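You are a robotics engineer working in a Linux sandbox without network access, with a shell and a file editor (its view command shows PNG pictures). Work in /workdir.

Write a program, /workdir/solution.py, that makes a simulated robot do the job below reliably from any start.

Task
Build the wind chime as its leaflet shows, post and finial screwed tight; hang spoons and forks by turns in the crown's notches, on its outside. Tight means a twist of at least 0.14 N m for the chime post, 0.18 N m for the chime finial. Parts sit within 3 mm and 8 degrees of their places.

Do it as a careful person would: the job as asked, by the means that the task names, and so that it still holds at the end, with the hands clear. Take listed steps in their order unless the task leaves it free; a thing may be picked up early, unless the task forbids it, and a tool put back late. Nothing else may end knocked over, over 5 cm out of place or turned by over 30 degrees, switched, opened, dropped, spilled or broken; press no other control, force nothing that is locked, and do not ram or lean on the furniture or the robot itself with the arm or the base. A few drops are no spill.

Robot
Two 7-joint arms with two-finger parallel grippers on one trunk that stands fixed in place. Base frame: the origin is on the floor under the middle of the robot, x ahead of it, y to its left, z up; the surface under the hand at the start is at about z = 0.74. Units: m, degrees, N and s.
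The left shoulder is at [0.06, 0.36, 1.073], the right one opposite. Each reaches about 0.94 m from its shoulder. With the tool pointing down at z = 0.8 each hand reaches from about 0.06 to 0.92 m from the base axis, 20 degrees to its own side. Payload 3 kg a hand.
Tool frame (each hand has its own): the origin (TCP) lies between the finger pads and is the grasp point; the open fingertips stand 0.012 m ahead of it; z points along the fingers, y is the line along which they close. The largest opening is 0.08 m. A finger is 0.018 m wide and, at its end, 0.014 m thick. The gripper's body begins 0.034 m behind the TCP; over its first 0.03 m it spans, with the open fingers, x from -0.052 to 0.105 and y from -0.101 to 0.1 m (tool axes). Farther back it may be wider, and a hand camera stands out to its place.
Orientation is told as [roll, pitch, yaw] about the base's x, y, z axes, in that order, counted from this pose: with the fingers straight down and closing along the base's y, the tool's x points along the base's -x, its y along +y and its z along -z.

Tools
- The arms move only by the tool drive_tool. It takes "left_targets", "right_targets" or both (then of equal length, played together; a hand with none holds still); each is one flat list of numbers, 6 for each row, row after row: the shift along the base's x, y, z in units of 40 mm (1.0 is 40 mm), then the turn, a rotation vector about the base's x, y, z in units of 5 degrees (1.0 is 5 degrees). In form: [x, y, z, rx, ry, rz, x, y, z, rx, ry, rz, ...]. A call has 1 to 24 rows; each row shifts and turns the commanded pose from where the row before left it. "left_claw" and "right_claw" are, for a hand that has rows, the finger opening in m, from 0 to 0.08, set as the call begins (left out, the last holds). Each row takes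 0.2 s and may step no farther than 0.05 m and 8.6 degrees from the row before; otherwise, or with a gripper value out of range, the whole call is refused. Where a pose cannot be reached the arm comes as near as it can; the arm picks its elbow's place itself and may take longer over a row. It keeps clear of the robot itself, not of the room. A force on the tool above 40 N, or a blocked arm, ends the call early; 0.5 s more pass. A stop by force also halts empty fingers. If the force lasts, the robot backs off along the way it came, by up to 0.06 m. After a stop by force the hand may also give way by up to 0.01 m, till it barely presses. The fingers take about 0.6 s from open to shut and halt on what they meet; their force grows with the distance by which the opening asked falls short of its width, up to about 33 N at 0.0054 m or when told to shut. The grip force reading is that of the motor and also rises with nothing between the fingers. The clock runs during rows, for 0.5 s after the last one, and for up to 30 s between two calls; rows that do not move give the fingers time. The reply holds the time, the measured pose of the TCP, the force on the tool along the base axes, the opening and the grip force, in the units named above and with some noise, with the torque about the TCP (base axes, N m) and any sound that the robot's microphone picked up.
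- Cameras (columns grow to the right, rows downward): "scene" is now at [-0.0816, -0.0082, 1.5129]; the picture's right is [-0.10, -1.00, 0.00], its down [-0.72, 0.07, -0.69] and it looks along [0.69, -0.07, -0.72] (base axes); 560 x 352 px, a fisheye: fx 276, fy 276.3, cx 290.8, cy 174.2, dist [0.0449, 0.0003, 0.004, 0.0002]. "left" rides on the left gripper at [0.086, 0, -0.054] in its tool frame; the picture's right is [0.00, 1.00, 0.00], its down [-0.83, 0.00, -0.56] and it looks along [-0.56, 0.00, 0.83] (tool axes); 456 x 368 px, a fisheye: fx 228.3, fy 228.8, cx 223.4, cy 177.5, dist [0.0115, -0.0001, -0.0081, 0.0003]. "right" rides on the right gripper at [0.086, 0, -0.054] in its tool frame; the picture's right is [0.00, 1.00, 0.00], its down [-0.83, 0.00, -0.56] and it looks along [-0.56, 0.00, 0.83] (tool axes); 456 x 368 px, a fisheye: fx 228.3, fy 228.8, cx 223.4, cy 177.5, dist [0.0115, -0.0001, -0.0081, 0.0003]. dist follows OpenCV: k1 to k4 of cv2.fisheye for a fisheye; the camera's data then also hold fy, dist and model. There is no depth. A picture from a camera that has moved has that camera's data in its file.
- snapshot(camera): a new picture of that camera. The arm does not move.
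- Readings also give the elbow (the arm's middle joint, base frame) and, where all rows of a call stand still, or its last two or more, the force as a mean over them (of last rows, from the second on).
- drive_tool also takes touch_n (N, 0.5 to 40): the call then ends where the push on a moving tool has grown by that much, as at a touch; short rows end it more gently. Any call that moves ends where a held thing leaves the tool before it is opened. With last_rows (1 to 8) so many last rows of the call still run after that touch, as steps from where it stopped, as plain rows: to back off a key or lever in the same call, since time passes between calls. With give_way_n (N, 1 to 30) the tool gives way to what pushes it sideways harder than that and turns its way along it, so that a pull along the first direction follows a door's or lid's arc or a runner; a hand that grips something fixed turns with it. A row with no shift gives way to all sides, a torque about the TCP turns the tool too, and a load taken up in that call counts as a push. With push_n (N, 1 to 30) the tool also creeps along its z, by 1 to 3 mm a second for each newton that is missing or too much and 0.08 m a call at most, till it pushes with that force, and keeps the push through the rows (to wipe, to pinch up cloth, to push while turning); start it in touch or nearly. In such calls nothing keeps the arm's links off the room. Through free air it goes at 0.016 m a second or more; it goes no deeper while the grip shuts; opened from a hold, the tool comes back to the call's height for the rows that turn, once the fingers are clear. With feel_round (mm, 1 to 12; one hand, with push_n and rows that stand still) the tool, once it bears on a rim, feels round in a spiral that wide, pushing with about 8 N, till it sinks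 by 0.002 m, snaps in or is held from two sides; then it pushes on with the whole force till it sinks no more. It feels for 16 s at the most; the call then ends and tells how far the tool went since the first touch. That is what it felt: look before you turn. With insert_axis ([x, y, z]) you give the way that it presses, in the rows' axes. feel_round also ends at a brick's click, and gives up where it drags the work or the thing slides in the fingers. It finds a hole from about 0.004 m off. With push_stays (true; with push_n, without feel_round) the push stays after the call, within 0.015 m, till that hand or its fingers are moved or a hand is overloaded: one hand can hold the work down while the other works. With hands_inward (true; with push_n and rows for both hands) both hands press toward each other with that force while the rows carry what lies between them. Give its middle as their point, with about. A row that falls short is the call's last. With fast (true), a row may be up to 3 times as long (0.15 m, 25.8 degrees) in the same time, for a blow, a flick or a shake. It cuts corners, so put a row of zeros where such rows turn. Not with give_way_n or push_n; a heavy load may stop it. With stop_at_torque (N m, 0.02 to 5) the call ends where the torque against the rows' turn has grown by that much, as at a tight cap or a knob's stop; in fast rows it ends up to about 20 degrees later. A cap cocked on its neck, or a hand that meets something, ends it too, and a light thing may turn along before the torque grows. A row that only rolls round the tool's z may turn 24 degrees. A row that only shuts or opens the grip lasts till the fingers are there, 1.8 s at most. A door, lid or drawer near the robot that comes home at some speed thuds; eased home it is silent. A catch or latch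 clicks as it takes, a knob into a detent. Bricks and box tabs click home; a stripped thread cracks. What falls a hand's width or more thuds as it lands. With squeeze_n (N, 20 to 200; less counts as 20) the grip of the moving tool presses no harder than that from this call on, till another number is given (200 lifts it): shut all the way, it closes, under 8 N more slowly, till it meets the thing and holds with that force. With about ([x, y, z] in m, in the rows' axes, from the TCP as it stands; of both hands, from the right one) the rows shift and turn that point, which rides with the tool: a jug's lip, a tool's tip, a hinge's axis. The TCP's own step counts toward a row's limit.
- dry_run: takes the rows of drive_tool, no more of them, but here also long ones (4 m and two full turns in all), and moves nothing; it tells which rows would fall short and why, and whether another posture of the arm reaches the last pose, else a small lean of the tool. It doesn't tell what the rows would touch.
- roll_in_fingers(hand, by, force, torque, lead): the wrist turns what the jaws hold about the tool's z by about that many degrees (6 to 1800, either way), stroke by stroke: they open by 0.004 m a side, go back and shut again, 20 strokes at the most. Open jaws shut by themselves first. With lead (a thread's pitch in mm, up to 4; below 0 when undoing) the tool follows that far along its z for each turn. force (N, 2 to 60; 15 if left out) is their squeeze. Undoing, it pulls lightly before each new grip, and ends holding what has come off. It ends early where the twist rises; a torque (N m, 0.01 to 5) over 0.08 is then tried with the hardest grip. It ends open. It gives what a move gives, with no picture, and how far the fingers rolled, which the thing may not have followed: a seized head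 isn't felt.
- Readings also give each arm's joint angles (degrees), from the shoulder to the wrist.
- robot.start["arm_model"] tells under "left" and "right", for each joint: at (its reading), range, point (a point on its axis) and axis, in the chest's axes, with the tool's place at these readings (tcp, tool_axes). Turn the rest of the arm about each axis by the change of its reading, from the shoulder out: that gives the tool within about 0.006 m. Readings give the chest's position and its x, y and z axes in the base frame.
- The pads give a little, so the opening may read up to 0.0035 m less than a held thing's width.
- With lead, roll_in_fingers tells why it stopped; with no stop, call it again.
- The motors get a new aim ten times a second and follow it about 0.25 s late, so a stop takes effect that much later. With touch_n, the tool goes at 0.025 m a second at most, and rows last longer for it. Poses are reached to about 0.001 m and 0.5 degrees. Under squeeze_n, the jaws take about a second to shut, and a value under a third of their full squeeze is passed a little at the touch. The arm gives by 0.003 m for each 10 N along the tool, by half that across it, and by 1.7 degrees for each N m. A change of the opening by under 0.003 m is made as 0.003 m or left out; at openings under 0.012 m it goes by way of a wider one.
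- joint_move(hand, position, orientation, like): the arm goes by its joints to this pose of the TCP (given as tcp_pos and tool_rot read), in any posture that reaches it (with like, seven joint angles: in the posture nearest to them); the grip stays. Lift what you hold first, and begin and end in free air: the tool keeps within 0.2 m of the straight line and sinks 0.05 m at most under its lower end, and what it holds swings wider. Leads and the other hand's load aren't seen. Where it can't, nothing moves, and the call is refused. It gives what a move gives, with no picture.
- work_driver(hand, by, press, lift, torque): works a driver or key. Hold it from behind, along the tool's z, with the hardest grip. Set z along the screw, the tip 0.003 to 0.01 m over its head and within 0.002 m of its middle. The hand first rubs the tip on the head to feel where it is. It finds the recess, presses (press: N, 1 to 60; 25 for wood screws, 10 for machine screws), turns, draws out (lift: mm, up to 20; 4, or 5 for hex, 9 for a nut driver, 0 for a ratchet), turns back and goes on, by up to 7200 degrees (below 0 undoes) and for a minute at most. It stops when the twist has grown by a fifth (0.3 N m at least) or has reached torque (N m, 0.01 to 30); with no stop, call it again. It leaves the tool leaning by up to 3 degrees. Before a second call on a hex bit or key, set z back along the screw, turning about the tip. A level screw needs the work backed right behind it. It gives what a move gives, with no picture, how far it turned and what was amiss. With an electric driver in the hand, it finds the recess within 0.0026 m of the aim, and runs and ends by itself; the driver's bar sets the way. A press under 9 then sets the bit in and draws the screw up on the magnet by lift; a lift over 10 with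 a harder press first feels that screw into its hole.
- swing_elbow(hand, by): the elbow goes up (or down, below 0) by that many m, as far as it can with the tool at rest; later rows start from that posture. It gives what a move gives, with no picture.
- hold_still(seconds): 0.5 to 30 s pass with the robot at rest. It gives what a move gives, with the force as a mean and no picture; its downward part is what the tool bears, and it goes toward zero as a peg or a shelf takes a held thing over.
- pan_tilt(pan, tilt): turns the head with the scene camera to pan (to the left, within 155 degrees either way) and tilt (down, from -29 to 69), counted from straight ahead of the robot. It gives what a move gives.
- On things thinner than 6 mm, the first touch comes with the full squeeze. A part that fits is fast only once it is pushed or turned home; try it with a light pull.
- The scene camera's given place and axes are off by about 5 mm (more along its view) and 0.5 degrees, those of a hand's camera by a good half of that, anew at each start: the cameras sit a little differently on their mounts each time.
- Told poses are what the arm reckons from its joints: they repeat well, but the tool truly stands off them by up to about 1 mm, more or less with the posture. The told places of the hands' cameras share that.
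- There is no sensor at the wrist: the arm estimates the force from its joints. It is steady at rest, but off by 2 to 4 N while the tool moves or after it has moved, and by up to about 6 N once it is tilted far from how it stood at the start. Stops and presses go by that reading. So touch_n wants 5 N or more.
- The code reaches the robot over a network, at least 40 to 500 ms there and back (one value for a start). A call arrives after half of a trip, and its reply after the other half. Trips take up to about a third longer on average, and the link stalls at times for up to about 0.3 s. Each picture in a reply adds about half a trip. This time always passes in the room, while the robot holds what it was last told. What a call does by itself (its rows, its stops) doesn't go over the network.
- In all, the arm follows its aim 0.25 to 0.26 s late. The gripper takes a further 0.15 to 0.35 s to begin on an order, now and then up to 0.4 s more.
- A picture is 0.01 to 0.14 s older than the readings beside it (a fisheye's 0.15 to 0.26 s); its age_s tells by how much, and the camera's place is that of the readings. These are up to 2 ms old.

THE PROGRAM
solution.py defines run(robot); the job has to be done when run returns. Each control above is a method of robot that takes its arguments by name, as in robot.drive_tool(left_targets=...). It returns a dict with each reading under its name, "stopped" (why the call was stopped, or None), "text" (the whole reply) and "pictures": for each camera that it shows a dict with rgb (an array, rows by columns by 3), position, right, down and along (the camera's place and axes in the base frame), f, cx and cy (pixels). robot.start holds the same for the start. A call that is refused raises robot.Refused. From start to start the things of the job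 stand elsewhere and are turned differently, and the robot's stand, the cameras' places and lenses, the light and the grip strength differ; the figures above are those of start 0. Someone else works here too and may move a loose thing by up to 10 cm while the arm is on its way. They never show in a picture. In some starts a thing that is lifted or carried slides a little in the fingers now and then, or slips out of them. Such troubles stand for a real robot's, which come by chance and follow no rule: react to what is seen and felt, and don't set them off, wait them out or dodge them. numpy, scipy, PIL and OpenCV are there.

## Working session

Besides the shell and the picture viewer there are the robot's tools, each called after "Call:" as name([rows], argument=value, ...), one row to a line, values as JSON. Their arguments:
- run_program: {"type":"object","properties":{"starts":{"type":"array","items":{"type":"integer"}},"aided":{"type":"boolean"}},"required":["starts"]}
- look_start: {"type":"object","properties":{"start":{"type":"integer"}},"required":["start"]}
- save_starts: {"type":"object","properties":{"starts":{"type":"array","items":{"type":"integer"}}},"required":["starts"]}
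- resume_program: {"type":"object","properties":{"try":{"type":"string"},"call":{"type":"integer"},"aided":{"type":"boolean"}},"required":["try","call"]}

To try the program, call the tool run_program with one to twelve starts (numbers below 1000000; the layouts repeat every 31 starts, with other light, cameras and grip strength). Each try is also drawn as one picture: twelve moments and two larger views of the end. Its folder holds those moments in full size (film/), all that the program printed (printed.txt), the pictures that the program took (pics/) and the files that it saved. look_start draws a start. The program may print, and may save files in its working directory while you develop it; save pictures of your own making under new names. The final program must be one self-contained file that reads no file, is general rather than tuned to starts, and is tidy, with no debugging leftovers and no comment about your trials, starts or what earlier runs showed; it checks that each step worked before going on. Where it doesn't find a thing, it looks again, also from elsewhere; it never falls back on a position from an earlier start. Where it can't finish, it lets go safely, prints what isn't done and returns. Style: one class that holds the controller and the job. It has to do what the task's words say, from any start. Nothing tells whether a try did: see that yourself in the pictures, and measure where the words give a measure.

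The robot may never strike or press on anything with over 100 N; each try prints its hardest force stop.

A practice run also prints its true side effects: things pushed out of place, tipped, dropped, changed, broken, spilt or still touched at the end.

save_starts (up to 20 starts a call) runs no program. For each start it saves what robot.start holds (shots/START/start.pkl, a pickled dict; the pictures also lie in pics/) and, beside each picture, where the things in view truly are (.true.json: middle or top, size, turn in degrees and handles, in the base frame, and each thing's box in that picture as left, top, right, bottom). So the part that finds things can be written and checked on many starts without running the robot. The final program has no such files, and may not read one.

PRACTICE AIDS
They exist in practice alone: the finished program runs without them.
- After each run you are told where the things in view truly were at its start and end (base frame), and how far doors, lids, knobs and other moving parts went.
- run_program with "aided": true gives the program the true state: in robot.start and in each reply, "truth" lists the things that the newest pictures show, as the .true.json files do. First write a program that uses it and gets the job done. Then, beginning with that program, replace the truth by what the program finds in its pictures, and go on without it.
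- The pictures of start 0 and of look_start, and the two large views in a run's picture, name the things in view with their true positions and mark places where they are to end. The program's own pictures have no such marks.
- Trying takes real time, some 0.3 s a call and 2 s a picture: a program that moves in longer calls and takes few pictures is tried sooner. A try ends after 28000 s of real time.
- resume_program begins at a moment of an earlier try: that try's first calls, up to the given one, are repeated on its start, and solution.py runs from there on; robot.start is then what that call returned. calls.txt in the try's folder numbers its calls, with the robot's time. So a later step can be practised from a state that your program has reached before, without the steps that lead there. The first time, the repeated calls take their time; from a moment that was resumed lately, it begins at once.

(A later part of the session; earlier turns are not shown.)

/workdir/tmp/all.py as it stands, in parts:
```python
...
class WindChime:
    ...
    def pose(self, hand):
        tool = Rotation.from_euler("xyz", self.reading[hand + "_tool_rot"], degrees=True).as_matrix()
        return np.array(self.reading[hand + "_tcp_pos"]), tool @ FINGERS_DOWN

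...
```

Call:
run_program(starts=[1,2,3,4,6,7,8,9,10,11,12,13], aided=true)

```text
start 1: the program ran to its end; ended at 701 s after 406 calls; force stops 0; side effects: chime crown is still touched; picture: runs/027_start1/film.png
truly, at the start (base frame, m): chime foot middle [0.782, -0.082, 0.757], turned -112.0 degrees; clapper disc middle [0.64, 0.245, 0.756], turned -90.0 degrees; copper tube middle [0.775, 0.265, 0.783], turned -90.0 degrees; chime bead middle [0.601, 0.356, 0.75], turned -62.0 degrees; copper crown middle [0.8, 0.14, 0.757], turned -90.0 degrees; chime bead middle [0.558, 0.167, 0.75], turned -101.0 degrees; chime dome middle [0.67, 0.115, 0.761], turned -90.0 degrees; chime spoon middle [0.66, -0.266, 0.831], turned -84.0 degrees; chime fork middle [0.743, -0.285, 0.831], turned -84.0 degrees; chime spoon middle [0.666, -0.319, 0.831], turned -84.0 degrees; chime fork middle [0.748, -0.339, 0.831], turned -84.0 degrees; chime spoon middle [0.671, -0.373, 0.831], turned -84.0 degrees; chime fork middle [0.754, -0.392, 0.831], turned -84.0 degrees; chime spoon middle [0.677, -0.427, 0.831], turned -84.0 degrees; chime fork middle [0.76, -0.446, 0.831], turned -84.0 degrees; chime post middle [0.845, 0.265, 0.864], turned -90.0 degrees
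truly, at the end (base frame, m): chime foot middle [0.604, -0.033, 0.757], turned -145.0 degrees; clapper disc middle [0.604, -0.033, 0.82], turned -178.0 degrees; copper tube middle [0.775, 0.265, 0.783], turned -90.0 degrees; chime bead middle [0.601, 0.356, 0.75], turned -62.0 degrees; copper crown middle [0.8, 0.142, 0.787], turned -91.0 degrees; chime bead middle [0.558, 0.167, 0.75], turned -101.0 degrees; chime dome middle [0.67, 0.115, 0.761], turned -90.0 degrees; chime spoon middle [0.66, -0.266, 0.831], turned -84.0 degrees; chime fork middle [0.743, -0.285, 0.831], turned -84.0 degrees; chime spoon middle [0.666, -0.319, 0.831], turned -84.0 degrees; chime fork middle [0.748, -0.339, 0.831], turned -84.0 degrees; chime spoon middle [0.671, -0.373, 0.831], turned -84.0 degrees; chime fork middle [0.754, -0.392, 0.831], turned -84.0 degrees; chime spoon middle [0.677, -0.427, 0.831], turned -84.0 degrees; chime fork middle [0.76, -0.446, 0.831], turned -84.0 degrees; chime post middle [0.604, -0.033, 0.878], turned -149.0 degrees
Trouble: the disc is not on its seat
Trouble: the disc could not be grasped
Trouble: the disc could not be grasped
Trouble: there is no room to set down the crown
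Not done: put on the disc, put on the tube, put on the bead 1, put on the crown, put on the bead 2, put on the dome, screw on the finial, find the notches, hang spoon 1, hang spoon 2, hang spoon 3, hang spoon 4, hang fork 1, hang fork 2, hang fork 3, hang fork 4, take the hand clear

END cpu 20

start 2: the program ran to its end; ended at 943 s after 623 calls; force stops 0; side effects: chime bead0 on the floor; picture: runs/027_start2/film.png
truly, at the start (base frame, m): chime foot middle [0.774, -0.035, 0.757], turned 63.0 degrees; clapper disc middle [0.654, 0.303, 0.756], turned -107.0 degrees; copper tube middle [0.825, 0.315, 0.783], turned -90.0 degrees; chime bead middle [0.768, 0.315, 0.758], turned -90.0 degrees; copper crown middle [0.85, 0.19, 0.757], turned -90.0 degrees; chime bead middle [0.718, 0.391, 0.75], turned -24.0 degrees; chime dome middle [0.735, 0.197, 0.761], turned -2.0 degrees; chime spoon middle [0.709, -0.187, 0.831], turned -88.0 degrees; chime fork middle [0.79, -0.212, 0.831], turned -88.0 degrees; chime spoon middle [0.71, -0.241, 0.831], turned -88.0 degrees; chime fork middle [0.791, -0.266, 0.831], turned -88.0 degrees; chime spoon middle [0.712, -0.295, 0.831], turned -88.0 degrees; chime fork middle [0.793, -0.32, 0.831], turned -88.0 degrees; chime spoon middle [0.714, -0.349, 0.831], turned -88.0 degrees; chime fork middle [0.795, -0.374, 0.831], turned -88.0 degrees; chime post middle [0.895, 0.315, 0.864], turned -90.0 degrees
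truly, at the end (base frame, m): chime foot middle [0.642, -0.014, 0.757], turned 49.0 degrees; clapper disc middle [0.642, -0.014, 0.82], turned 140.0 degrees; copper tube middle [0.643, -0.014, 0.863], turned -169.0 degrees; chime bead middle [-0.293, -0.498, 0.012], turned -8.0 degrees; copper crown middle [0.643, -0.014, 0.927], turned -116.0 degrees; chime bead middle [0.642, -0.014, 0.908], turned -131.0 degrees; chime dome middle [0.736, 0.199, 0.761], turned -2.0 degrees; chime spoon middle [0.709, -0.187, 0.831], turned -88.0 degrees; chime fork middle [0.79, -0.212, 0.831], turned -88.0 degrees; chime spoon middle [0.71, -0.241, 0.831], turned -88.0 degrees; chime fork middle [0.791, -0.266, 0.831], turned -88.0 degrees; chime spoon middle [0.712, -0.295, 0.831], turned -88.0 degrees; chime fork middle [0.793, -0.32, 0.831], turned -88.0 degrees; chime spoon middle [0.714, -0.349, 0.831], turned -88.0 degrees; chime fork middle [0.795, -0.374, 0.831], turned -88.0 degrees; chime post middle [0.642, -0.014, 0.878], turned -125.0 degrees
Trouble: the finial slipped out of the fingers
Trouble: the bead 2 slipped out of the fingers
Trouble: the bead 2 is not to be found
Trouble: the bead 2 could not be grasped
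Trouble: the bead 2 could not be grasped
Not done: put on the bead 2, put on the dome, screw on the finial, find the notches, hang spoon 1, hang spoon 2, hang spoon 3, hang spoon 4, hang fork 1, hang fork 2, hang fork 3, hang fork 4, take the hand clear

END cpu 13

start 3: the program ran to its end; ended at 1214 s after 656 calls; force stops 0; side effects: none; picture: runs/027_start3/film.png
truly, at the start (base frame, m): chime foot middle [0.794, -0.169, 0.757], turned -95.0 degrees; clapper disc middle [0.694, 0.263, 0.748], turned 96.0 degrees; copper tube middle [0.772, 0.15, 0.783], turned -91.0 degrees; chime bead middle [0.608, 0.217, 0.75], turned 95.0 degrees; copper crown middle [0.795, 0.025, 0.757], turned -91.0 degrees; chime bead middle [0.669, 0.146, 0.758], turned 4.0 degrees; chime dome middle [0.664, 0.002, 0.761], turned -91.0 degrees; chime spoon middle [0.683, -0.36, 0.831], turned -118.0 degrees; chime fork middle [0.741, -0.422, 0.831], turned -118.0 degrees; chime spoon middle [0.658, -0.408, 0.831], turned -118.0 degrees; chime fork middle [0.716, -0.47, 0.831], turned -118.0 degrees; chime spoon middle [0.633, -0.456, 0.831], turned -118.0 degrees; chime fork middle [0.691, -0.518, 0.831], turned -118.0 degrees; chime spoon middle [0.608, -0.504, 0.831], turned -118.0 degrees; chime fork middle [0.666, -0.566, 0.831], turned -118.0 degrees; chime post middle [0.842, 0.149, 0.864], turned -91.0 degrees
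truly, at the end (base frame, m): chime foot middle [0.599, -0.139, 0.757], turned -103.0 degrees; clapper disc middle [0.599, -0.139, 0.82], turned -6.0 degrees; copper tube middle [0.6, -0.139, 0.863], turned 174.0 degrees; chime bead middle [0.6, -0.14, 0.946], turned 147.0 degrees; copper crown middle [0.599, -0.14, 0.927], turned -93.0 degrees; chime bead middle [0.6, -0.14, 0.908], turned 8.0 degrees; chime dome middle [0.599, -0.14, 0.969], turned -46.0 degrees; chime spoon middle [0.552, -0.09, 0.884], turned -139.0 degrees; chime fork middle [0.603, -0.071, 0.884], turned 177.0 degrees; chime spoon middle [0.549, -0.186, 0.884], turned -49.0 degrees; chime fork middle [0.53, -0.137, 0.884], turned -94.0 degrees; chime spoon middle [0.647, -0.192, 0.884], turned 41.0 degrees; chime fork middle [0.691, -0.458, 0.812], turned -114.0 degrees; chime spoon middle [0.651, -0.094, 0.884], turned 131.0 degrees; chime fork middle [0.665, -0.565, 0.831], turned -118.0 degrees; chime post middle [0.599, -0.139, 0.878], turned -131.0 degrees
Trouble: the fork 3 slipped out of the fingers
^^^^^^^^^^^^^^^^
  File "solution.py", line 290, in round_candidates
    for z, *rings in shape["rings"]:
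                     ~~~~~^^^^^^^^^
KeyError: 'rings'

END cpu 10

start 4: the program ran to its end; ended at 1489 s after 875 calls; force stops 0; side effects: none; picture: runs/027_start4/film.png
truly, at the start (base frame, m): chime foot middle [0.781, -0.027, 0.757], turned -145.0 degrees; clapper disc middle [0.619, 0.351, 0.755], turned -4.0 degrees; copper tube middle [0.824, 0.323, 0.783], turned -88.0 degrees; chime bead middle [0.761, 0.423, 0.75], turned 64.0 degrees; copper crown middle [0.853, 0.199, 0.757], turned -88.0 degrees; chime bead middle [0.66, 0.218, 0.758], turned -88.0 degrees; chime dome middle [0.724, 0.17, 0.761], turned -88.0 degrees; chime spoon middle [0.774, -0.214, 0.831], turned -90.0 degrees; chime fork middle [0.854, -0.241, 0.831], turned -90.0 degrees; chime spoon middle [0.774, -0.268, 0.831], turned -90.0 degrees; chime fork middle [0.855, -0.295, 0.831], turned -90.0 degrees; chime spoon middle [0.775, -0.322, 0.831], turned -90.0 degrees; chime fork middle [0.855, -0.349, 0.831], turned -90.0 degrees; chime spoon middle [0.775, -0.376, 0.831], turned -90.0 degrees; chime fork middle [0.856, -0.403, 0.831], turned -90.0 degrees; chime post middle [0.894, 0.325, 0.864], turned -88.0 degrees
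truly, at the end (base frame, m): chime foot middle [0.648, -0.047, 0.757], turned 177.0 degrees; clapper disc middle [0.649, -0.047, 0.82], turned -88.0 degrees; copper tube middle [0.649, -0.047, 0.863], turned -178.0 degrees; chime bead middle [0.649, -0.047, 0.908], turned 15.0 degrees; copper crown middle [0.649, -0.047, 0.927], turned -123.0 degrees; chime bead middle [0.649, -0.047, 0.946], turned -143.0 degrees; chime dome middle [0.649, -0.047, 0.969], turned -108.0 degrees; chime spoon middle [0.591, -0.009, 0.884], turned -123.0 degrees; chime fork middle [0.635, 0.02, 0.884], turned -168.0 degrees; chime spoon middle [0.611, -0.105, 0.884], turned -33.0 degrees; chime fork middle [0.582, -0.06, 0.884], turned -78.0 degrees; chime spoon middle [0.707, -0.085, 0.884], turned 57.0 degrees; chime fork middle [0.663, -0.116, 0.884], turned 11.0 degrees; chime spoon middle [0.687, 0.01, 0.884], turned 147.0 degrees; chime fork middle [0.717, -0.033, 0.884], turned 101.0 degrees; chime post middle [0.648, -0.047, 0.878], turned -163.0 degrees
Trouble: the finial does not go on

END cpu 12

start 6: the program ran to its end; ended at 314 s after 219 calls; force stops 0; side effects: none; picture: runs/027_start6/film.png
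truly, at the start (base frame, m): chime foot middle [0.772, -0.114, 0.757], turned 113.0 degrees; clapper disc middle [0.594, 0.221, 0.756], turned -23.0 degrees; copper tube middle [0.775, 0.215, 0.783], turned -90.0 degrees; chime bead middle [0.645, 0.321, 0.75], turned -67.0 degrees; copper crown middle [0.8, 0.09, 0.757], turned -90.0 degrees; chime bead middle [0.681, 0.142, 0.758], turned -108.0 degrees; chime dome middle [0.67, 0.065, 0.761], turned -90.0 degrees; chime spoon middle [0.675, -0.307, 0.831], turned -64.0 degrees; chime fork middle [0.759, -0.298, 0.831], turned -64.0 degrees; chime spoon middle [0.698, -0.356, 0.831], turned -64.0 degrees; chime fork middle [0.783, -0.347, 0.831], turned -64.0 degrees; chime spoon middle [0.722, -0.405, 0.831], turned -64.0 degrees; chime fork middle [0.806, -0.396, 0.831], turned -64.0 degrees; chime spoon middle [0.745, -0.454, 0.831], turned -64.0 degrees; chime fork middle [0.829, -0.444, 0.831], turned -64.0 degrees; chime post middle [0.845, 0.215, 0.864], turned -90.0 degrees
truly, at the end (base frame, m): chime foot middle [0.601, -0.084, 0.757], turned 104.0 degrees; clapper disc middle [0.603, 0.228, 0.755], turned -20.0 degrees; copper tube middle [0.807, 0.221, 0.783], turned -91.0 degrees; chime bead middle [0.645, 0.321, 0.75], turned -67.0 degrees; copper crown middle [0.824, 0.095, 0.757], turned -94.0 degrees; chime bead middle [0.692, 0.148, 0.758], turned -110.0 degrees; chime dome middle [0.682, 0.073, 0.761], turned -93.0 degrees; chime spoon middle [0.675, -0.307, 0.831], turned -64.0 degrees; chime fork middle [0.759, -0.298, 0.831], turned -64.0 degrees; chime spoon middle [0.698, -0.356, 0.831], turned -64.0 degrees; chime fork middle [0.783, -0.347, 0.831], turned -64.0 degrees; chime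 spoon middle [0.722, -0.405, 0.831], turned -64.0 degrees; chime fork middle [0.806, -0.396, 0.831], turned -64.0 degrees; chime spoon middle [0.745, -0.454, 0.831], turned -64.0 degrees; chime fork middle [0.829, -0.444, 0.831], turned -64.0 degrees; chime post middle [0.799, -0.15, 0.749], turned -141.0 degrees
Trouble: the post has fallen off
Trouble: the post is not to be found
Trouble: the post is not to be found
Trouble: the post is not to be found
Not done: screw on the post, put on the disc, put on the tube, put on the bead 1, put on the crown, put on the bead 2, put on the dome, screw on the finial, find the notches, hang spoon 1, hang spoon 2, hang spoon 3, hang spoon 4, hang fork 1, hang fork 2, hang fork 3, hang fork 4, take the hand clear

END cpu 7

start 7: the program ran to its end; ended at 1465 s after 716 calls; force stops 0; side effects: none; picture: runs/027_start7/film.png
truly, at the start (base frame, m): chime foot middle [0.757, -0.097, 0.757], turned 97.0 degrees; clapper disc middle [0.635, 0.278, 0.756], turned 57.0 degrees; copper tube middle [0.775, 0.265, 0.783], turned -90.0 degrees; chime bead middle [0.718, 0.265, 0.758], turned -90.0 degrees; copper crown middle [0.8, 0.14, 0.757], turned -90.0 degrees; chime bead middle [0.564, 0.18, 0.75], turned 32.0 degrees; chime dome middle [0.67, 0.115, 0.761], turned -90.0 degrees; chime spoon middle [0.667, -0.238, 0.831], turned -83.0 degrees; chime fork middle [0.75, -0.255, 0.831], turned -83.0 degrees; chime spoon middle [0.674, -0.291, 0.831], turned -83.0 degrees; chime fork middle [0.757, -0.309, 0.831], turned -83.0 degrees; chime spoon middle [0.68, -0.345, 0.831], turned -83.0 degrees; chime fork middle [0.763, -0.363, 0.831], turned -83.0 degrees; chime spoon middle [0.687,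 -0.398, 0.831], turned -83.0 degrees; chime fork middle [0.77, -0.416, 0.831], turned -83.0 degrees; chime post middle [0.845, 0.265, 0.864], turned -90.0 degrees
truly, at the end (base frame, m): chime foot middle [0.603, -0.025, 0.757], turned 93.0 degrees; clapper disc middle [0.603, -0.024, 0.82], turned 27.0 degrees; copper tube middle [0.602, -0.025, 0.863], turned 177.0 degrees; copper crown middle [0.603, -0.025, 0.927], turned -122.0 degrees; chime dome middle [0.603, -0.025, 0.969], turned -25.0 degrees; chime spoon middle [0.545, 0.012, 0.884], turned -121.0 degrees; chime fork middle [0.587, 0.044, 0.884], turned -167.0 degrees; chime spoon middle [0.566, -0.084, 0.884], turned -32.0 degrees; chime fork middle [0.534, -0.041, 0.884], turned -77.0 degrees; chime spoon middle [0.662, -0.062, 0.884], turned 58.0 degrees; chime fork middle [0.619, -0.093, 0.884], turned 13.0 degrees; chime spoon middle [0.64, 0.034, 0.884], turned 148.0 degrees; chime fork middle [0.71, -0.415, 0.753], turned -70.0 degrees; chime post middle [0.603, -0.025, 0.878], turned -121.0 degrees; chime finial middle [0.603, -0.025, 0.998], turned 169.0 degrees; cutlery stand middle [0.717, -0.327, 0.809], turned -83.0 degrees
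Trouble: the fork 4 slipped out of the fingers
^^^^^^^^^^^^^^^^
  File "solution.py", line 290, in round_candidates
    for z, *rings in shape["rings"]:
                     ~~~~~^^^^^^^^^
KeyError: 'rings'

END cpu 12

start 8: the program ran to its end; ended at 794 s after 487 calls; force stops 0; side effects: none; picture: runs/027_start8/film.png
truly, at the start (base frame, m): chime foot middle [0.771, -0.024, 0.757], turned -60.0 degrees; clapper disc middle [0.592, 0.292, 0.756], turned 14.0 degrees; copper tube middle [0.775, 0.315, 0.783], turned -90.0 degrees; chime bead middle [0.688, 0.401, 0.75], turned 133.0 degrees; copper crown middle [0.8, 0.19, 0.757], turned -90.0 degrees; chime bead middle [0.618, 0.428, 0.75], turned 60.0 degrees; chime dome middle [0.67, 0.165, 0.761], turned -90.0 degrees; chime spoon middle [0.733, -0.225, 0.831], turned -109.0 degrees; chime fork middle [0.799, -0.277, 0.831], turned -109.0 degrees; chime spoon middle [0.715, -0.276, 0.831], turned -109.0 degrees; chime fork middle [0.782, -0.328, 0.831], turned -109.0 degrees; chime spoon middle [0.698, -0.327, 0.831], turned -109.0 degrees; chime fork middle [0.764, -0.379, 0.831], turned -109.0 degrees; chime spoon middle [0.68, -0.378, 0.831], turned -109.0 degrees; chime fork middle [0.746, -0.43, 0.831], turned -109.0 degrees; chime post middle [0.845, 0.315, 0.864], turned -90.0 degrees
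truly, at the end (base frame, m): chime foot middle [0.601, 0.006, 0.757], turned -98.0 degrees; clapper disc middle [0.601, 0.006, 0.82], turned 8.0 degrees; copper tube middle [0.601, 0.006, 0.863], turned -177.0 degrees; chime bead middle [0.601, 0.005, 0.908], turned 165.0 degrees; copper crown middle [0.601, 0.006, 0.927], turned -123.0 degrees; chime bead middle [0.601, 0.006, 0.946], turned 21.0 degrees; chime dome middle [0.6, 0.005, 0.969], turned -146.0 degrees; chime spoon middle [0.733, -0.225, 0.831], turned -109.0 degrees; chime fork middle [0.799, -0.277, 0.831], turned -109.0 degrees; chime spoon middle [0.715, -0.276, 0.831], turned -109.0 degrees; chime fork middle [0.782, -0.328, 0.831], turned -109.0 degrees; chime spoon middle [0.698, -0.327, 0.831], turned -109.0 degrees; chime fork middle [0.764, -0.379, 0.831], turned -109.0 degrees; chime spoon middle [0.68, -0.378, 0.831], turned -109.0 degrees; chime fork middle [0.746, -0.43, 0.831], turned -109.0 degrees; chime post middle [0.601, 0.006, 0.878], turned -148.0 degrees
Trouble: the finial slipped out of the fingers
Trouble: the left arm fell short
Trouble: the left arm fell short
Trouble: the left arm fell short
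Not done: screw on the finial, find the notches, hang spoon 1, hang spoon 2, hang spoon 3, hang spoon 4, hang fork 1, hang fork 2, hang fork 3, hang fork 4, take the hand clear

END cpu 9

start 9: the program ran to its end; ended at 180 s after 98 calls; force stops 1, the hardest at 40 N; side effects: chime foot is still touched; picture: runs/027_start9/film.png
truly, at the start (base frame, m): chime foot middle [0.712, -0.096, 0.757], turned -179.0 degrees; clapper disc middle [0.581, 0.291, 0.756], turned 46.0 degrees; copper tube middle [0.775, 0.265, 0.783], turned -90.0 degrees; chime bead middle [0.69, 0.344, 0.75], turned -158.0 degrees; copper crown middle [0.8, 0.14, 0.757], turned -90.0 degrees; chime bead middle [0.582, 0.19, 0.758], turned -122.0 degrees; chime dome middle [0.67, 0.115, 0.761], turned -90.0 degrees; chime spoon middle [0.69, -0.239, 0.831], turned -112.0 degrees; chime fork middle [0.753, -0.295, 0.831], turned -112.0 degrees; chime spoon middle [0.669, -0.289, 0.831], turned -112.0 degrees; chime fork middle [0.733, -0.345, 0.831], turned -112.0 degrees; chime spoon middle [0.649, -0.339, 0.831], turned -112.0 degrees; chime fork middle [0.713, -0.395, 0.831], turned -112.0 degrees; chime spoon middle [0.629, -0.389, 0.831], turned -112.0 degrees; chime fork middle [0.693, -0.445, 0.831], turned -112.0 degrees; chime post middle [0.845, 0.265, 0.864], turned -90.0 degrees
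truly, at the end (base frame, m): chime foot middle [0.42, -0.45, 1.031], turned 135.0 degrees; clapper disc middle [0.581, 0.291, 0.756], turned 46.0 degrees; copper tube middle [0.775, 0.265, 0.783], turned -90.0 degrees; chime bead middle [0.69, 0.344, 0.75], turned -158.0 degrees; copper crown middle [0.8, 0.14, 0.757], turned -90.0 degrees; chime bead middle [0.582, 0.19, 0.758], turned -122.0 degrees; chime dome middle [0.67, 0.115, 0.761], turned -90.0 degrees; chime spoon middle [0.69, -0.239, 0.831], turned -112.0 degrees; chime fork middle [0.753, -0.295, 0.831], turned -112.0 degrees; chime spoon middle [0.669, -0.289, 0.831], turned -112.0 degrees; chime fork middle [0.733, -0.345, 0.831], turned -112.0 degrees; chime spoon middle [0.649, -0.339, 0.831], turned -112.0 degrees; chime fork middle [0.713, -0.395, 0.831], turned -112.0 degrees; chime spoon middle [0.629, -0.389, 0.831], turned -112.0 degrees; chime fork middle [0.693, -0.445, 0.831], turned -112.0 degrees; chime post middle [0.845, 0.265, 0.864], turned -90.0 degrees
Trouble: the right hand met something
      ~~~^^^^^^^^^^^^^^^
  File "solution.py", line 1152, in place_foot
    foot = self.things["foot"]["place"]
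           ~~~~~~~~~~~^^^^^^^^
KeyError: 'foot'

END cpu 5

start 10: the program ran to its end; ended at 983 s after 522 calls; force stops 0; side effects: none; picture: runs/027_start10/film.png
truly, at the start (base frame, m): chime foot middle [0.761, -0.163, 0.757], turned -170.0 degrees; clapper disc middle [0.66, 0.146, 0.756], turned -139.0 degrees; copper tube middle [0.825, 0.165, 0.783], turned -90.0 degrees; chime bead middle [0.768, 0.165, 0.758], turned -90.0 degrees; copper crown middle [0.85, 0.04, 0.757], turned -90.0 degrees; chime bead middle [0.738, 0.245, 0.75], turned -52.0 degrees; chime dome middle [0.72, 0.015, 0.761], turned -90.0 degrees; chime spoon middle [0.748, -0.343, 0.831], turned -117.0 degrees; chime fork middle [0.806, -0.405, 0.831], turned -117.0 degrees; chime spoon middle [0.723, -0.391, 0.831], turned -117.0 degrees; chime fork middle [0.781, -0.453, 0.831], turned -117.0 degrees; chime spoon middle [0.698, -0.439, 0.831], turned -117.0 degrees; chime fork middle [0.756, -0.501, 0.831], turned -117.0 degrees; chime spoon middle [0.673, -0.487, 0.831], turned -117.0 degrees; chime fork middle [0.731, -0.549, 0.831], turned -117.0 degrees; chime post middle [0.895, 0.165, 0.864], turned -90.0 degrees
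truly, at the end (base frame, m): chime foot middle [0.642, -0.121, 0.757], turned 149.0 degrees; clapper disc middle [0.642, -0.121, 0.82], turned 129.0 degrees; copper tube middle [0.642, -0.121, 0.863], turned 176.0 degrees; chime bead middle [0.768, 0.165, 0.758], turned -90.0 degrees; copper crown middle [0.85, 0.04, 0.757], turned -90.0 degrees; chime bead middle [0.738, 0.245, 0.75], turned -52.0 degrees; chime dome middle [0.72, 0.015, 0.761], turned -90.0 degrees; chime spoon middle [0.748, -0.343, 0.831], turned -117.0 degrees; chime fork middle [0.806, -0.405, 0.831], turned -117.0 degrees; chime spoon middle [0.723, -0.391, 0.831], turned -117.0 degrees; chime fork middle [0.781, -0.453, 0.831], turned -117.0 degrees; chime spoon middle [0.698, -0.439, 0.831], turned -117.0 degrees; chime fork middle [0.756, -0.501, 0.831], turned -117.0 degrees; chime spoon middle [0.673, -0.487, 0.831], turned -117.0 degrees; chime fork middle [0.731, -0.549, 0.831], turned -117.0 degrees; chime post middle [0.642, -0.121, 0.878], turned -157.0 degrees
Trouble: the tube is not on its seat
Trouble: the tube could not be grasped
Trouble: the tube could not be grasped
Trouble: the tube could not be grasped
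Not done: put on the tube, put on the bead 1, put on the crown, put on the bead 2, put on the dome, screw on the finial, find the notches, hang spoon 1, hang spoon 2, hang spoon 3, hang spoon 4, hang fork 1, hang fork 2, hang fork 3, hang fork 4, take the hand clear

END cpu 12

start 11: the program ran to its end; ended at 1445 s after 795 calls; force stops 0; side effects: chime fork3 on the floor; picture: runs/027_start11/film.png
truly, at the start (base frame, m): chime foot middle [0.725, -0.126, 0.757], turned 35.0 degrees; clapper disc middle [0.697, 0.261, 0.755], turned 91.0 degrees; copper tube middle [0.775, 0.215, 0.783], turned -90.0 degrees; chime bead middle [0.664, 0.131, 0.758], turned 113.0 degrees; copper crown middle [0.8, 0.09, 0.757], turned -90.0 degrees; chime bead middle [0.658, 0.175, 0.758], turned -154.0 degrees; chime dome middle [0.67, 0.065, 0.761], turned -90.0 degrees; chime spoon middle [0.628, -0.285, 0.831], turned -86.0 degrees; chime fork middle [0.71, -0.308, 0.831], turned -86.0 degrees; chime spoon middle [0.632, -0.339, 0.831], turned -86.0 degrees; chime fork middle [0.714, -0.362, 0.831], turned -86.0 degrees; chime spoon middle [0.635, -0.393, 0.831], turned -86.0 degrees; chime fork middle [0.717, -0.416, 0.831], turned -86.0 degrees; chime spoon middle [0.639, -0.447, 0.831], turned -86.0 degrees; chime fork middle [0.721, -0.47, 0.831], turned -86.0 degrees; chime post middle [0.845, 0.215, 0.864], turned -90.0 degrees
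truly, at the end (base frame, m): chime foot middle [0.663, -0.072, 0.757], turned 24.0 degrees; clapper disc middle [0.663, -0.072, 0.82], turned 1.0 degrees; copper tube middle [0.663, -0.072, 0.863], turned -167.0 degrees; chime bead middle [0.663, -0.072, 0.908], turned 127.0 degrees; copper crown middle [0.663, -0.072, 0.927], turned -88.0 degrees; chime bead middle [0.663, -0.072, 0.946], turned 168.0 degrees; chime dome middle [0.663, -0.072, 0.969], turned -61.0 degrees; chime spoon middle [0.612, -0.024, 0.884], turned -133.0 degrees; chime fork middle [0.66, -0.002, 0.884], turned -179.0 degrees; chime spoon middle [0.615, -0.123, 0.884], turned -44.0 degrees; chime fork middle [0.593, -0.074, 0.884], turned -88.0 degrees; chime spoon middle [0.714, -0.12, 0.884], turned 47.0 degrees; chime fork middle [0.665, -0.142, 0.884], turned 1.0 degrees; chime spoon middle [0.711, -0.022, 0.884], turned 136.0 degrees; chime fork middle [0.397, -0.428, 0.006], turned 89.0 degrees; chime post middle [0.663, -0.072, 0.878], turned -118.0 degrees
Trouble: the finial slipped out of the fingers
Trouble: the crown is not where it was
Trouble: the fork 4 slipped out of the fingers
^^^^^^^^^^^^^^^^
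  File "solution.py", line 290, in round_candidates
    for z, *rings in shape["rings"]:
                     ~~~~~^^^^^^^^^
KeyError: 'rings'

END cpu 13

start 12: the program ran to its end; ended at 1035 s after 607 calls; force stops 0; side effects: none; picture: runs/027_start12/film.png
truly, at the start (base frame, m): chime foot middle [0.705, 0.035, 0.757], turned -13.0 degrees; clapper disc middle [0.597, 0.433, 0.753], turned -5.0 degrees; copper tube middle [0.775, 0.365, 0.783], turned -90.0 degrees; chime bead middle [0.691, 0.45, 0.75], turned 49.0 degrees; copper crown middle [0.8, 0.24, 0.757], turned -90.0 degrees; chime bead middle [0.567, 0.207, 0.75], turned -154.0 degrees; chime dome middle [0.642, 0.231, 0.761], turned 79.0 degrees; chime spoon middle [0.592, -0.148, 0.831], turned -66.0 degrees; chime fork middle [0.677, -0.14, 0.831], turned -66.0 degrees; chime spoon middle [0.615, -0.197, 0.831], turned -66.0 degrees; chime fork middle [0.699, -0.189, 0.831], turned -66.0 degrees; chime spoon middle [0.637, -0.246, 0.831], turned -66.0 degrees; chime fork middle [0.721, -0.239, 0.831], turned -66.0 degrees; chime spoon middle [0.659, -0.295, 0.831], turned -66.0 degrees; chime fork middle [0.744, -0.288, 0.831], turned -66.0 degrees; chime post middle [0.845, 0.365, 0.864], turned -90.0 degrees
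truly, at the end (base frame, m): chime foot middle [0.6, 0.047, 0.757], turned -49.0 degrees; clapper disc middle [0.6, 0.047, 0.82], turned -173.0 degrees; copper tube middle [0.599, 0.046, 0.863], turned -173.0 degrees; chime bead middle [0.6, 0.046, 0.908], turned -52.0 degrees; copper crown middle [0.6, 0.047, 0.927], turned -120.0 degrees; chime bead middle [0.599, 0.046, 0.946], turned -86.0 degrees; chime dome middle [0.6, 0.047, 0.969], turned 38.0 degrees; chime spoon middle [0.592, -0.148, 0.831], turned -66.0 degrees; chime fork middle [0.677, -0.14, 0.831], turned -66.0 degrees; chime spoon middle [0.615, -0.197, 0.831], turned -66.0 degrees; chime fork middle [0.699, -0.189, 0.831], turned -66.0 degrees; chime spoon middle [0.637, -0.246, 0.831], turned -66.0 degrees; chime fork middle [0.721, -0.239, 0.831], turned -66.0 degrees; chime spoon middle [0.659, -0.295, 0.831], turned -66.0 degrees; chime fork middle [0.744, -0.288, 0.831], turned -66.0 degrees; chime post middle [0.6, 0.047, 0.878], turned -159.0 degrees
Trouble: the right hand met something
Trouble: the right hand met something
Trouble: the finial slipped out of the fingers
Trouble: the finial slipped out of the fingers
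Trouble: the left arm fell short
Trouble: the left arm fell short
Trouble: the left arm fell short
Trouble: the left arm fell short
Not done: screw on the finial, find the notches, hang spoon 1, hang spoon 2, hang spoon 3, hang spoon 4, hang fork 1, hang fork 2, hang fork 3, hang fork 4, take the hand clear

END cpu 11

start 13: the program ran to its end; ended at 1425 s after 849 calls; force stops 0; side effects: none; picture: runs/027_start13/film.png
truly, at the start (base frame, m): chime foot middle [0.819, 0.028, 0.757], turned -3.0 degrees; clapper disc middle [0.585, 0.427, 0.753], turned 60.0 degrees; copper tube middle [0.775, 0.365, 0.783], turned -90.0 degrees; chime bead middle [0.699, 0.327, 0.758], turned -49.0 degrees; copper crown middle [0.8, 0.24, 0.757], turned -90.0 degrees; chime bead middle [0.718, 0.462, 0.75], turned -161.0 degrees; chime dome middle [0.67, 0.215, 0.761], turned -90.0 degrees; chime spoon middle [0.63, -0.141, 0.831], turned -76.0 degrees; chime fork middle [0.714, -0.15, 0.831], turned -76.0 degrees; chime spoon middle [0.643, -0.194, 0.831], turned -76.0 degrees; chime fork middle [0.727, -0.202, 0.831], turned -76.0 degrees; chime spoon middle [0.655, -0.246, 0.831], turned -76.0 degrees; chime fork middle [0.74, -0.255, 0.831], turned -76.0 degrees; chime spoon middle [0.668, -0.299, 0.831], turned -76.0 degrees; chime fork middle [0.752, -0.307, 0.831], turned -76.0 degrees; chime post middle [0.845, 0.365, 0.864], turned -90.0 degrees
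truly, at the end (base frame, m): chime foot middle [0.596, 0.06, 0.757], turned -8.0 degrees; clapper disc middle [0.596, 0.061, 0.82], turned 7.0 degrees; copper tube middle [0.596, 0.06, 0.863], turned 143.0 degrees; chime bead middle [0.596, 0.061, 0.946], turned -82.0 degrees; copper crown middle [0.596, 0.061, 0.927], turned -112.0 degrees; chime bead middle [0.595, 0.06, 0.908], turned 163.0 degrees; chime dome middle [0.596, 0.06, 0.969], turned -150.0 degrees; chime spoon middle [0.531, 0.087, 0.884], turned -113.0 degrees; chime fork middle [0.569, 0.125, 0.884], turned -158.0 degrees; chime spoon middle [0.57, -0.004, 0.884], turned -23.0 degrees; chime fork middle [0.533, 0.035, 0.884], turned -70.0 degrees; chime spoon middle [0.659, 0.035, 0.884], turned 66.0 degrees; chime fork middle [0.623, -0.004, 0.884], turned 21.0 degrees; chime spoon middle [0.622, 0.125, 0.884], turned 157.0 degrees; chime fork middle [0.66, 0.088, 0.884], turned 112.0 degrees; chime post middle [0.596, 0.06, 0.878], turned -121.0 degrees
Trouble: the left arm fell short

END cpu 12
```

```bash
cd /workdir
cat > dev/tr.sh <<'E'
#!/bin/bash
# tr.sh run before after nth
f=/workdir/runs/$1/log.txt
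grep -v 'stops so far' $f | grep -v 'joints allow' | grep -v '^      view' | sed -e 's/drive //' -e 's/, / /g' -e 's/the commanded pose.*//' -e 's/the force on the tool changed by as much as was asked/TOUCH/' -e 's/^ *//' > /workdir/tmp/l.txt
n=$(grep -n '^Trouble' /workdir/tmp/l.txt | sed -n "${4:-1}p" | cut -d: -f1)
echo "== $1"; sed -n "$((n-${2:-8})),$((n+${3:-0}))p" /workdir/tmp/l.txt | cut -c1-170
E
chmod +x dev/tr.sh; for a in "027_start2 7 0 1" "027_start2 9 0 2" "027_start3 7" "027_start7 7" "027_start11 7 0 1" "027_start11 7 0 3" "027_start8 9" "027_start12 6 0 3" "027_start12 6 0 4"; do dev/tr.sh $a; done
```

```text
== 027_start2
.57 l t90 [0.6712 0.1279 0.7622] [0.1 -0.1 37.9] F [-1.1 -1.2 0.7] Tz 0.08 w 0.042 0.0 q 7 46 14 100 -18 36 70
.58 l t92 [0.6713 0.1278 0.7623] [0.1 -0.1 37.9] F [-0.7 -1.3 0.9] Tz 0.1 w 0.0252 23.7 q 7 46 14 100 -18 36 70
.59 l t94 [0.6709 0.1271 0.792] [0.1 -0.1 38.0] F [-1.2 -0.8 -1.9] Tz -0.03 w 0.0252 23.2 q 7 42 15 102 -17 38 69
#59 put_down [0.644 -0.012 0.74]
.60 l t95 [0.6706 0.1274 0.8067] [0.1 -0.1 37.9] F [-0.7 -0.5 -1.2] Tz 0.06 w 0.0252 22.6 q 6 41 16 102 -16 39 69
.61 l t97 [0.6578 0.236 0.8069] [-0.2 0.1 23.3] F [-1.0 -0.4 0.4] Tz 0.16 w 0.0 18.2 q -7 36 19 113 -19 35 47
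>> 61 stopped in row 3 (left hand): the held thing left the tool; 
Trouble: the finial slipped out of the fingers
== 027_start2
.391 l t656 [0.7679 0.3137 0.7645] [-0.1 0.3 56.4] F [-1.1 -0.5 0.8] Tz -0.05 w 0.023 23.3 q 5 53 -1 85 2 43 59
.392 l t658 [0.7687 0.3138 0.7942] [-0.1 0.3 56.4] F [-1.2 -1.3 -1.4] Tz -0.13 w 0.023 23.1 q 5 49 -2 86 2 45 59
#392 check_held left
held [-0.92  0.   14.2 ] [-1.51  0.1  14.52] [ 0.005 -0.    -1.   ] [-0.001 -0.001 -1.   ] 0.62
#393 sight_tip -32.76 0.255 0.059
.394 l t660 [0.7681 0.3144 1.0321] [-0.1 0.2 56.4] F [-0.2 -0.2 0.2] Tz 0.08 w 0.023 22.8 q 6 31 -3 80 2 69 59
.395 l t662 [0.7076 0.1379 1.0323] [0.3 -0.2 0.6] F [-0.2 0.2 -0.3] Tz -0.07 w 0.0 18.0 q 12 26 9 88 -5 66 22
>> 395 heard: thud
>> 395 stopped in row 9 (left hand): the held thing left the tool; 
Trouble: the bead 2 slipped out of the fingers
== 027_start3
.644 r t1198 [0.685 -0.5145 0.9135] [0.0 -0.3 -27.8] F [1.6 -0.2 -0.9] Tz -0.02 w 0.0139 33.8 q -15 27 2 106 -1 47 15
.645 r t1200 [0.6694 -0.5061 0.9139] [0.0 -0.3 -27.8] F [2.4 -0.9 0.3] Tz 0.04 w 0.0139 32.8 q -15 24 2 110 -1 46 15
.646 r t1202 [0.6689 -0.5061 0.9537] [0.0 -0.3 -27.8] F [1.5 -0.6 -1.8] Tz -0.2 w 0.0139 32.5 q -15 20 2 109 -1 50 15
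.647 r t1203 [0.6695 -0.5059 1.0226] [0.0 -0.3 -27.8] F [1.5 0.7 -1.4] Tz 0.03 w 0.0139 33.4 q -15 16 2 105 -1 59 15
.648 r t1204 [0.6333 -0.4191 1.0221] [-0.2 -0.4 10.0] F [0.2 -1.2 -0.4] Tz -0.01 w 0.0 24.9 q -13 8 7 117 -1 56 -15
>> 648 heard: thud
>> 648 stopped in row 6 (right hand): the held thing left the tool; 
Trouble: the fork 3 slipped out of the fingers
== 027_start7
.702 r t1443 [0.7642 -0.4172 0.9124] [0.2 0.1 7.1] F [1.5 -1.8 2.2] Tz -0.08 w 0.014 19.9 q -3 38 -2 88 2 55 -13
.703 r t1445 [0.7471 -0.4195 0.9125] [0.2 0.1 7.1] F [-0.6 -2.8 -0.2] Tz -0.04 w 0.014 19.9 q -3 34 -2 93 2 53 -13
.704 r t1447 [0.7472 -0.4192 0.9526] [0.2 0.1 7.1] F [1.2 -1.9 0.2] Tz -0.02 w 0.014 19.8 q -3 32 -2 92 2 57 -13
.705 r t1448 [0.7461 -0.4198 1.0378] [0.2 0.1 7.1] F [-1.1 -1.1 0.2] Tz -0.08 w 0.014 20.1 q -3 27 -2 86 1 67 -13
.706 r t1450 [0.7432 -0.3819 1.0375] [0.1 0.1 25.4] F [-1.7 -3.2 2.4] Tz -0.04 w 0.0 15.9 q -3 26 1 88 0 67 -27
>> 706 heard: thud
>> 706 stopped in row 3 (right hand): the held thing left the tool; 
Trouble: the fork 4 slipped out of the fingers
== 027_start11
.53 l t85 [0.5981 -0.0864 0.7533] [-0.2 0.0 -68.8] F [1.4 0.0 1.9] Tz -0.08 w 0.042 0.1 q 55 55 -19 87 23 43 -42
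.54 l t86 [0.5976 -0.0861 0.7545] [-0.2 0.0 -68.8] F [1.4 0.0 0.8] Tz -0.14 w 0.042 0.1 q 55 54 -19 87 23 43 -42
.55 l t88 [0.5975 -0.0861 0.7545] [-0.2 0.0 -68.8] F [1.3 -0.1 0.8] Tz -0.13 w 0.0253 20.7 q 55 54 -19 87 23 43 -42
.56 l t90 [0.5969 -0.0863 0.7841] [-0.2 0.0 -68.8] F [1.9 -0.7 0.7] Tz -0.18 w 0.0253 21.1 q 56 51 -19 88 22 44 -41
#56 put_down [0.664 -0.072 0.74]
.57 l t91 [0.5972 -0.0853 0.9013] [0.0 0.2 -68.8] F [1.0 -0.4 1.4] Tz -0.22 w 0.0 16.7 q 59 39 -24 90 18 54 -39
>> 57 stopped in row 4 (left hand): the held thing left the tool; 
Trouble: the finial slipped out of the fingers
== 027_start11
cand foot [0.845 0.425 0.74 ] 0.35 0.18 [0. 0. 1.]
cand foot [0.905 0.548 0.74 ] 0.33 0.13 [0. 0. 1.]
cand foot [0.713 0.464 0.74 ] 0.3 0.46 [0. 0. 1.]
cand foot [ 0.482 -0.541  0.74 ] 0.22 0.13 [0. 0. 1.]
#784 find_on_post right crown
.785 r t1434 [0.4796 -0.4206 1.1039] [0.1 -0.2 -0.3] F [0.8 0.7 -2.0] Tz -0.02 w 0.0801 0.0 q -9 -23 1 138 0 65 -8
>> 785 heard: thud thud
Trouble: the fork 4 slipped out of the fingers
== 027_start8
.476 l t777 [0.696 0.2707 0.765] [0.3 46.2 163.7] F [-2.8 1.2 -1.4] Tz 0.02 w 0.042 0.0 q -39 58 42 106 -157 15 -65
.477 l t779 [0.6959 0.2706 0.7649] [0.3 46.2 163.7] F [-2.8 1.2 -1.5] Tz 0.03 w 0.0249 32.3 q -39 58 42 106 -157 15 -65
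.478 l t781 [0.6956 0.2708 0.7947] [0.4 46.2 163.7] F [-1.9 2.3 -1.1] Tz -0.16 w 0.0249 32.0 q -39 53 42 107 -154 13 -65
#478 check_held left
held [ 4.19  0.   10.01] [3.83 0.17 9.83] [-0.692 -0.    -0.722] [-0.688  0.    -0.726] 0.34
#479 sight_tip -78.28 0.255 0.012
.480 l t783 [0.6954 0.2708 0.9985] [-0.3 46.2 162.9] F [-2.5 1.9 1.1] Tz -0.15 w 0.0 25.2 q -16 21 15 110 -124 -12 -73
>> 480 heard: thud
>> 480 stopped in row 6 (left hand): the held thing left the tool; 
Trouble: the finial slipped out of the fingers
== 027_start12
.93 l t149 [0.6078 0.1265 0.7918] [-0.1 0.0 -145.3] F [-0.3 -0.2 -0.7] Tz -0.17 w 0.0248 41.4 q 22 34 1 116 -1 30 -121
>> 93 hardest press of base trunk or arm so far: 32 N
#93 put_down [0.6 0.044 0.74]
.94 l t150 [0.6071 0.1263 0.8456] [0.1 0.2 -145.3] F [1.3 -1.4 0.9] Tz -0.2 w 0.0 32.4 q 22 27 2 118 -1 35 -121
>> 94 hardest press of base trunk or arm so far: 32 N
>> 94 stopped in row 3 (left hand): the held thing left the tool; 
Trouble: the finial slipped out of the fingers
== 027_start12
.121 l t194 [0.5414 0.087 0.7837] [0.3 -0.1 18.1] F [-1.6 -0.4 -0.9] Tz -0.17 w 0.0249 41.0 q 49 32 -18 124 21 27 33
>> 121 hardest press of base trunk or arm so far: 32 N
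#121 put_down [0.6 0.044 0.74]
.122 l t196 [0.5411 0.0868 0.8235] [-0.1 0.0 18.0] F [-1.0 -0.8 0.2] Tz -0.06 w 0.0148 0.1 q 51 26 -20 126 18 30 35
>> 122 hardest press of base trunk or arm so far: 32 N
>> 122 stopped in row 2 (left hand): the held thing left the tool; 
Trouble: the finial slipped out of the fingers
```

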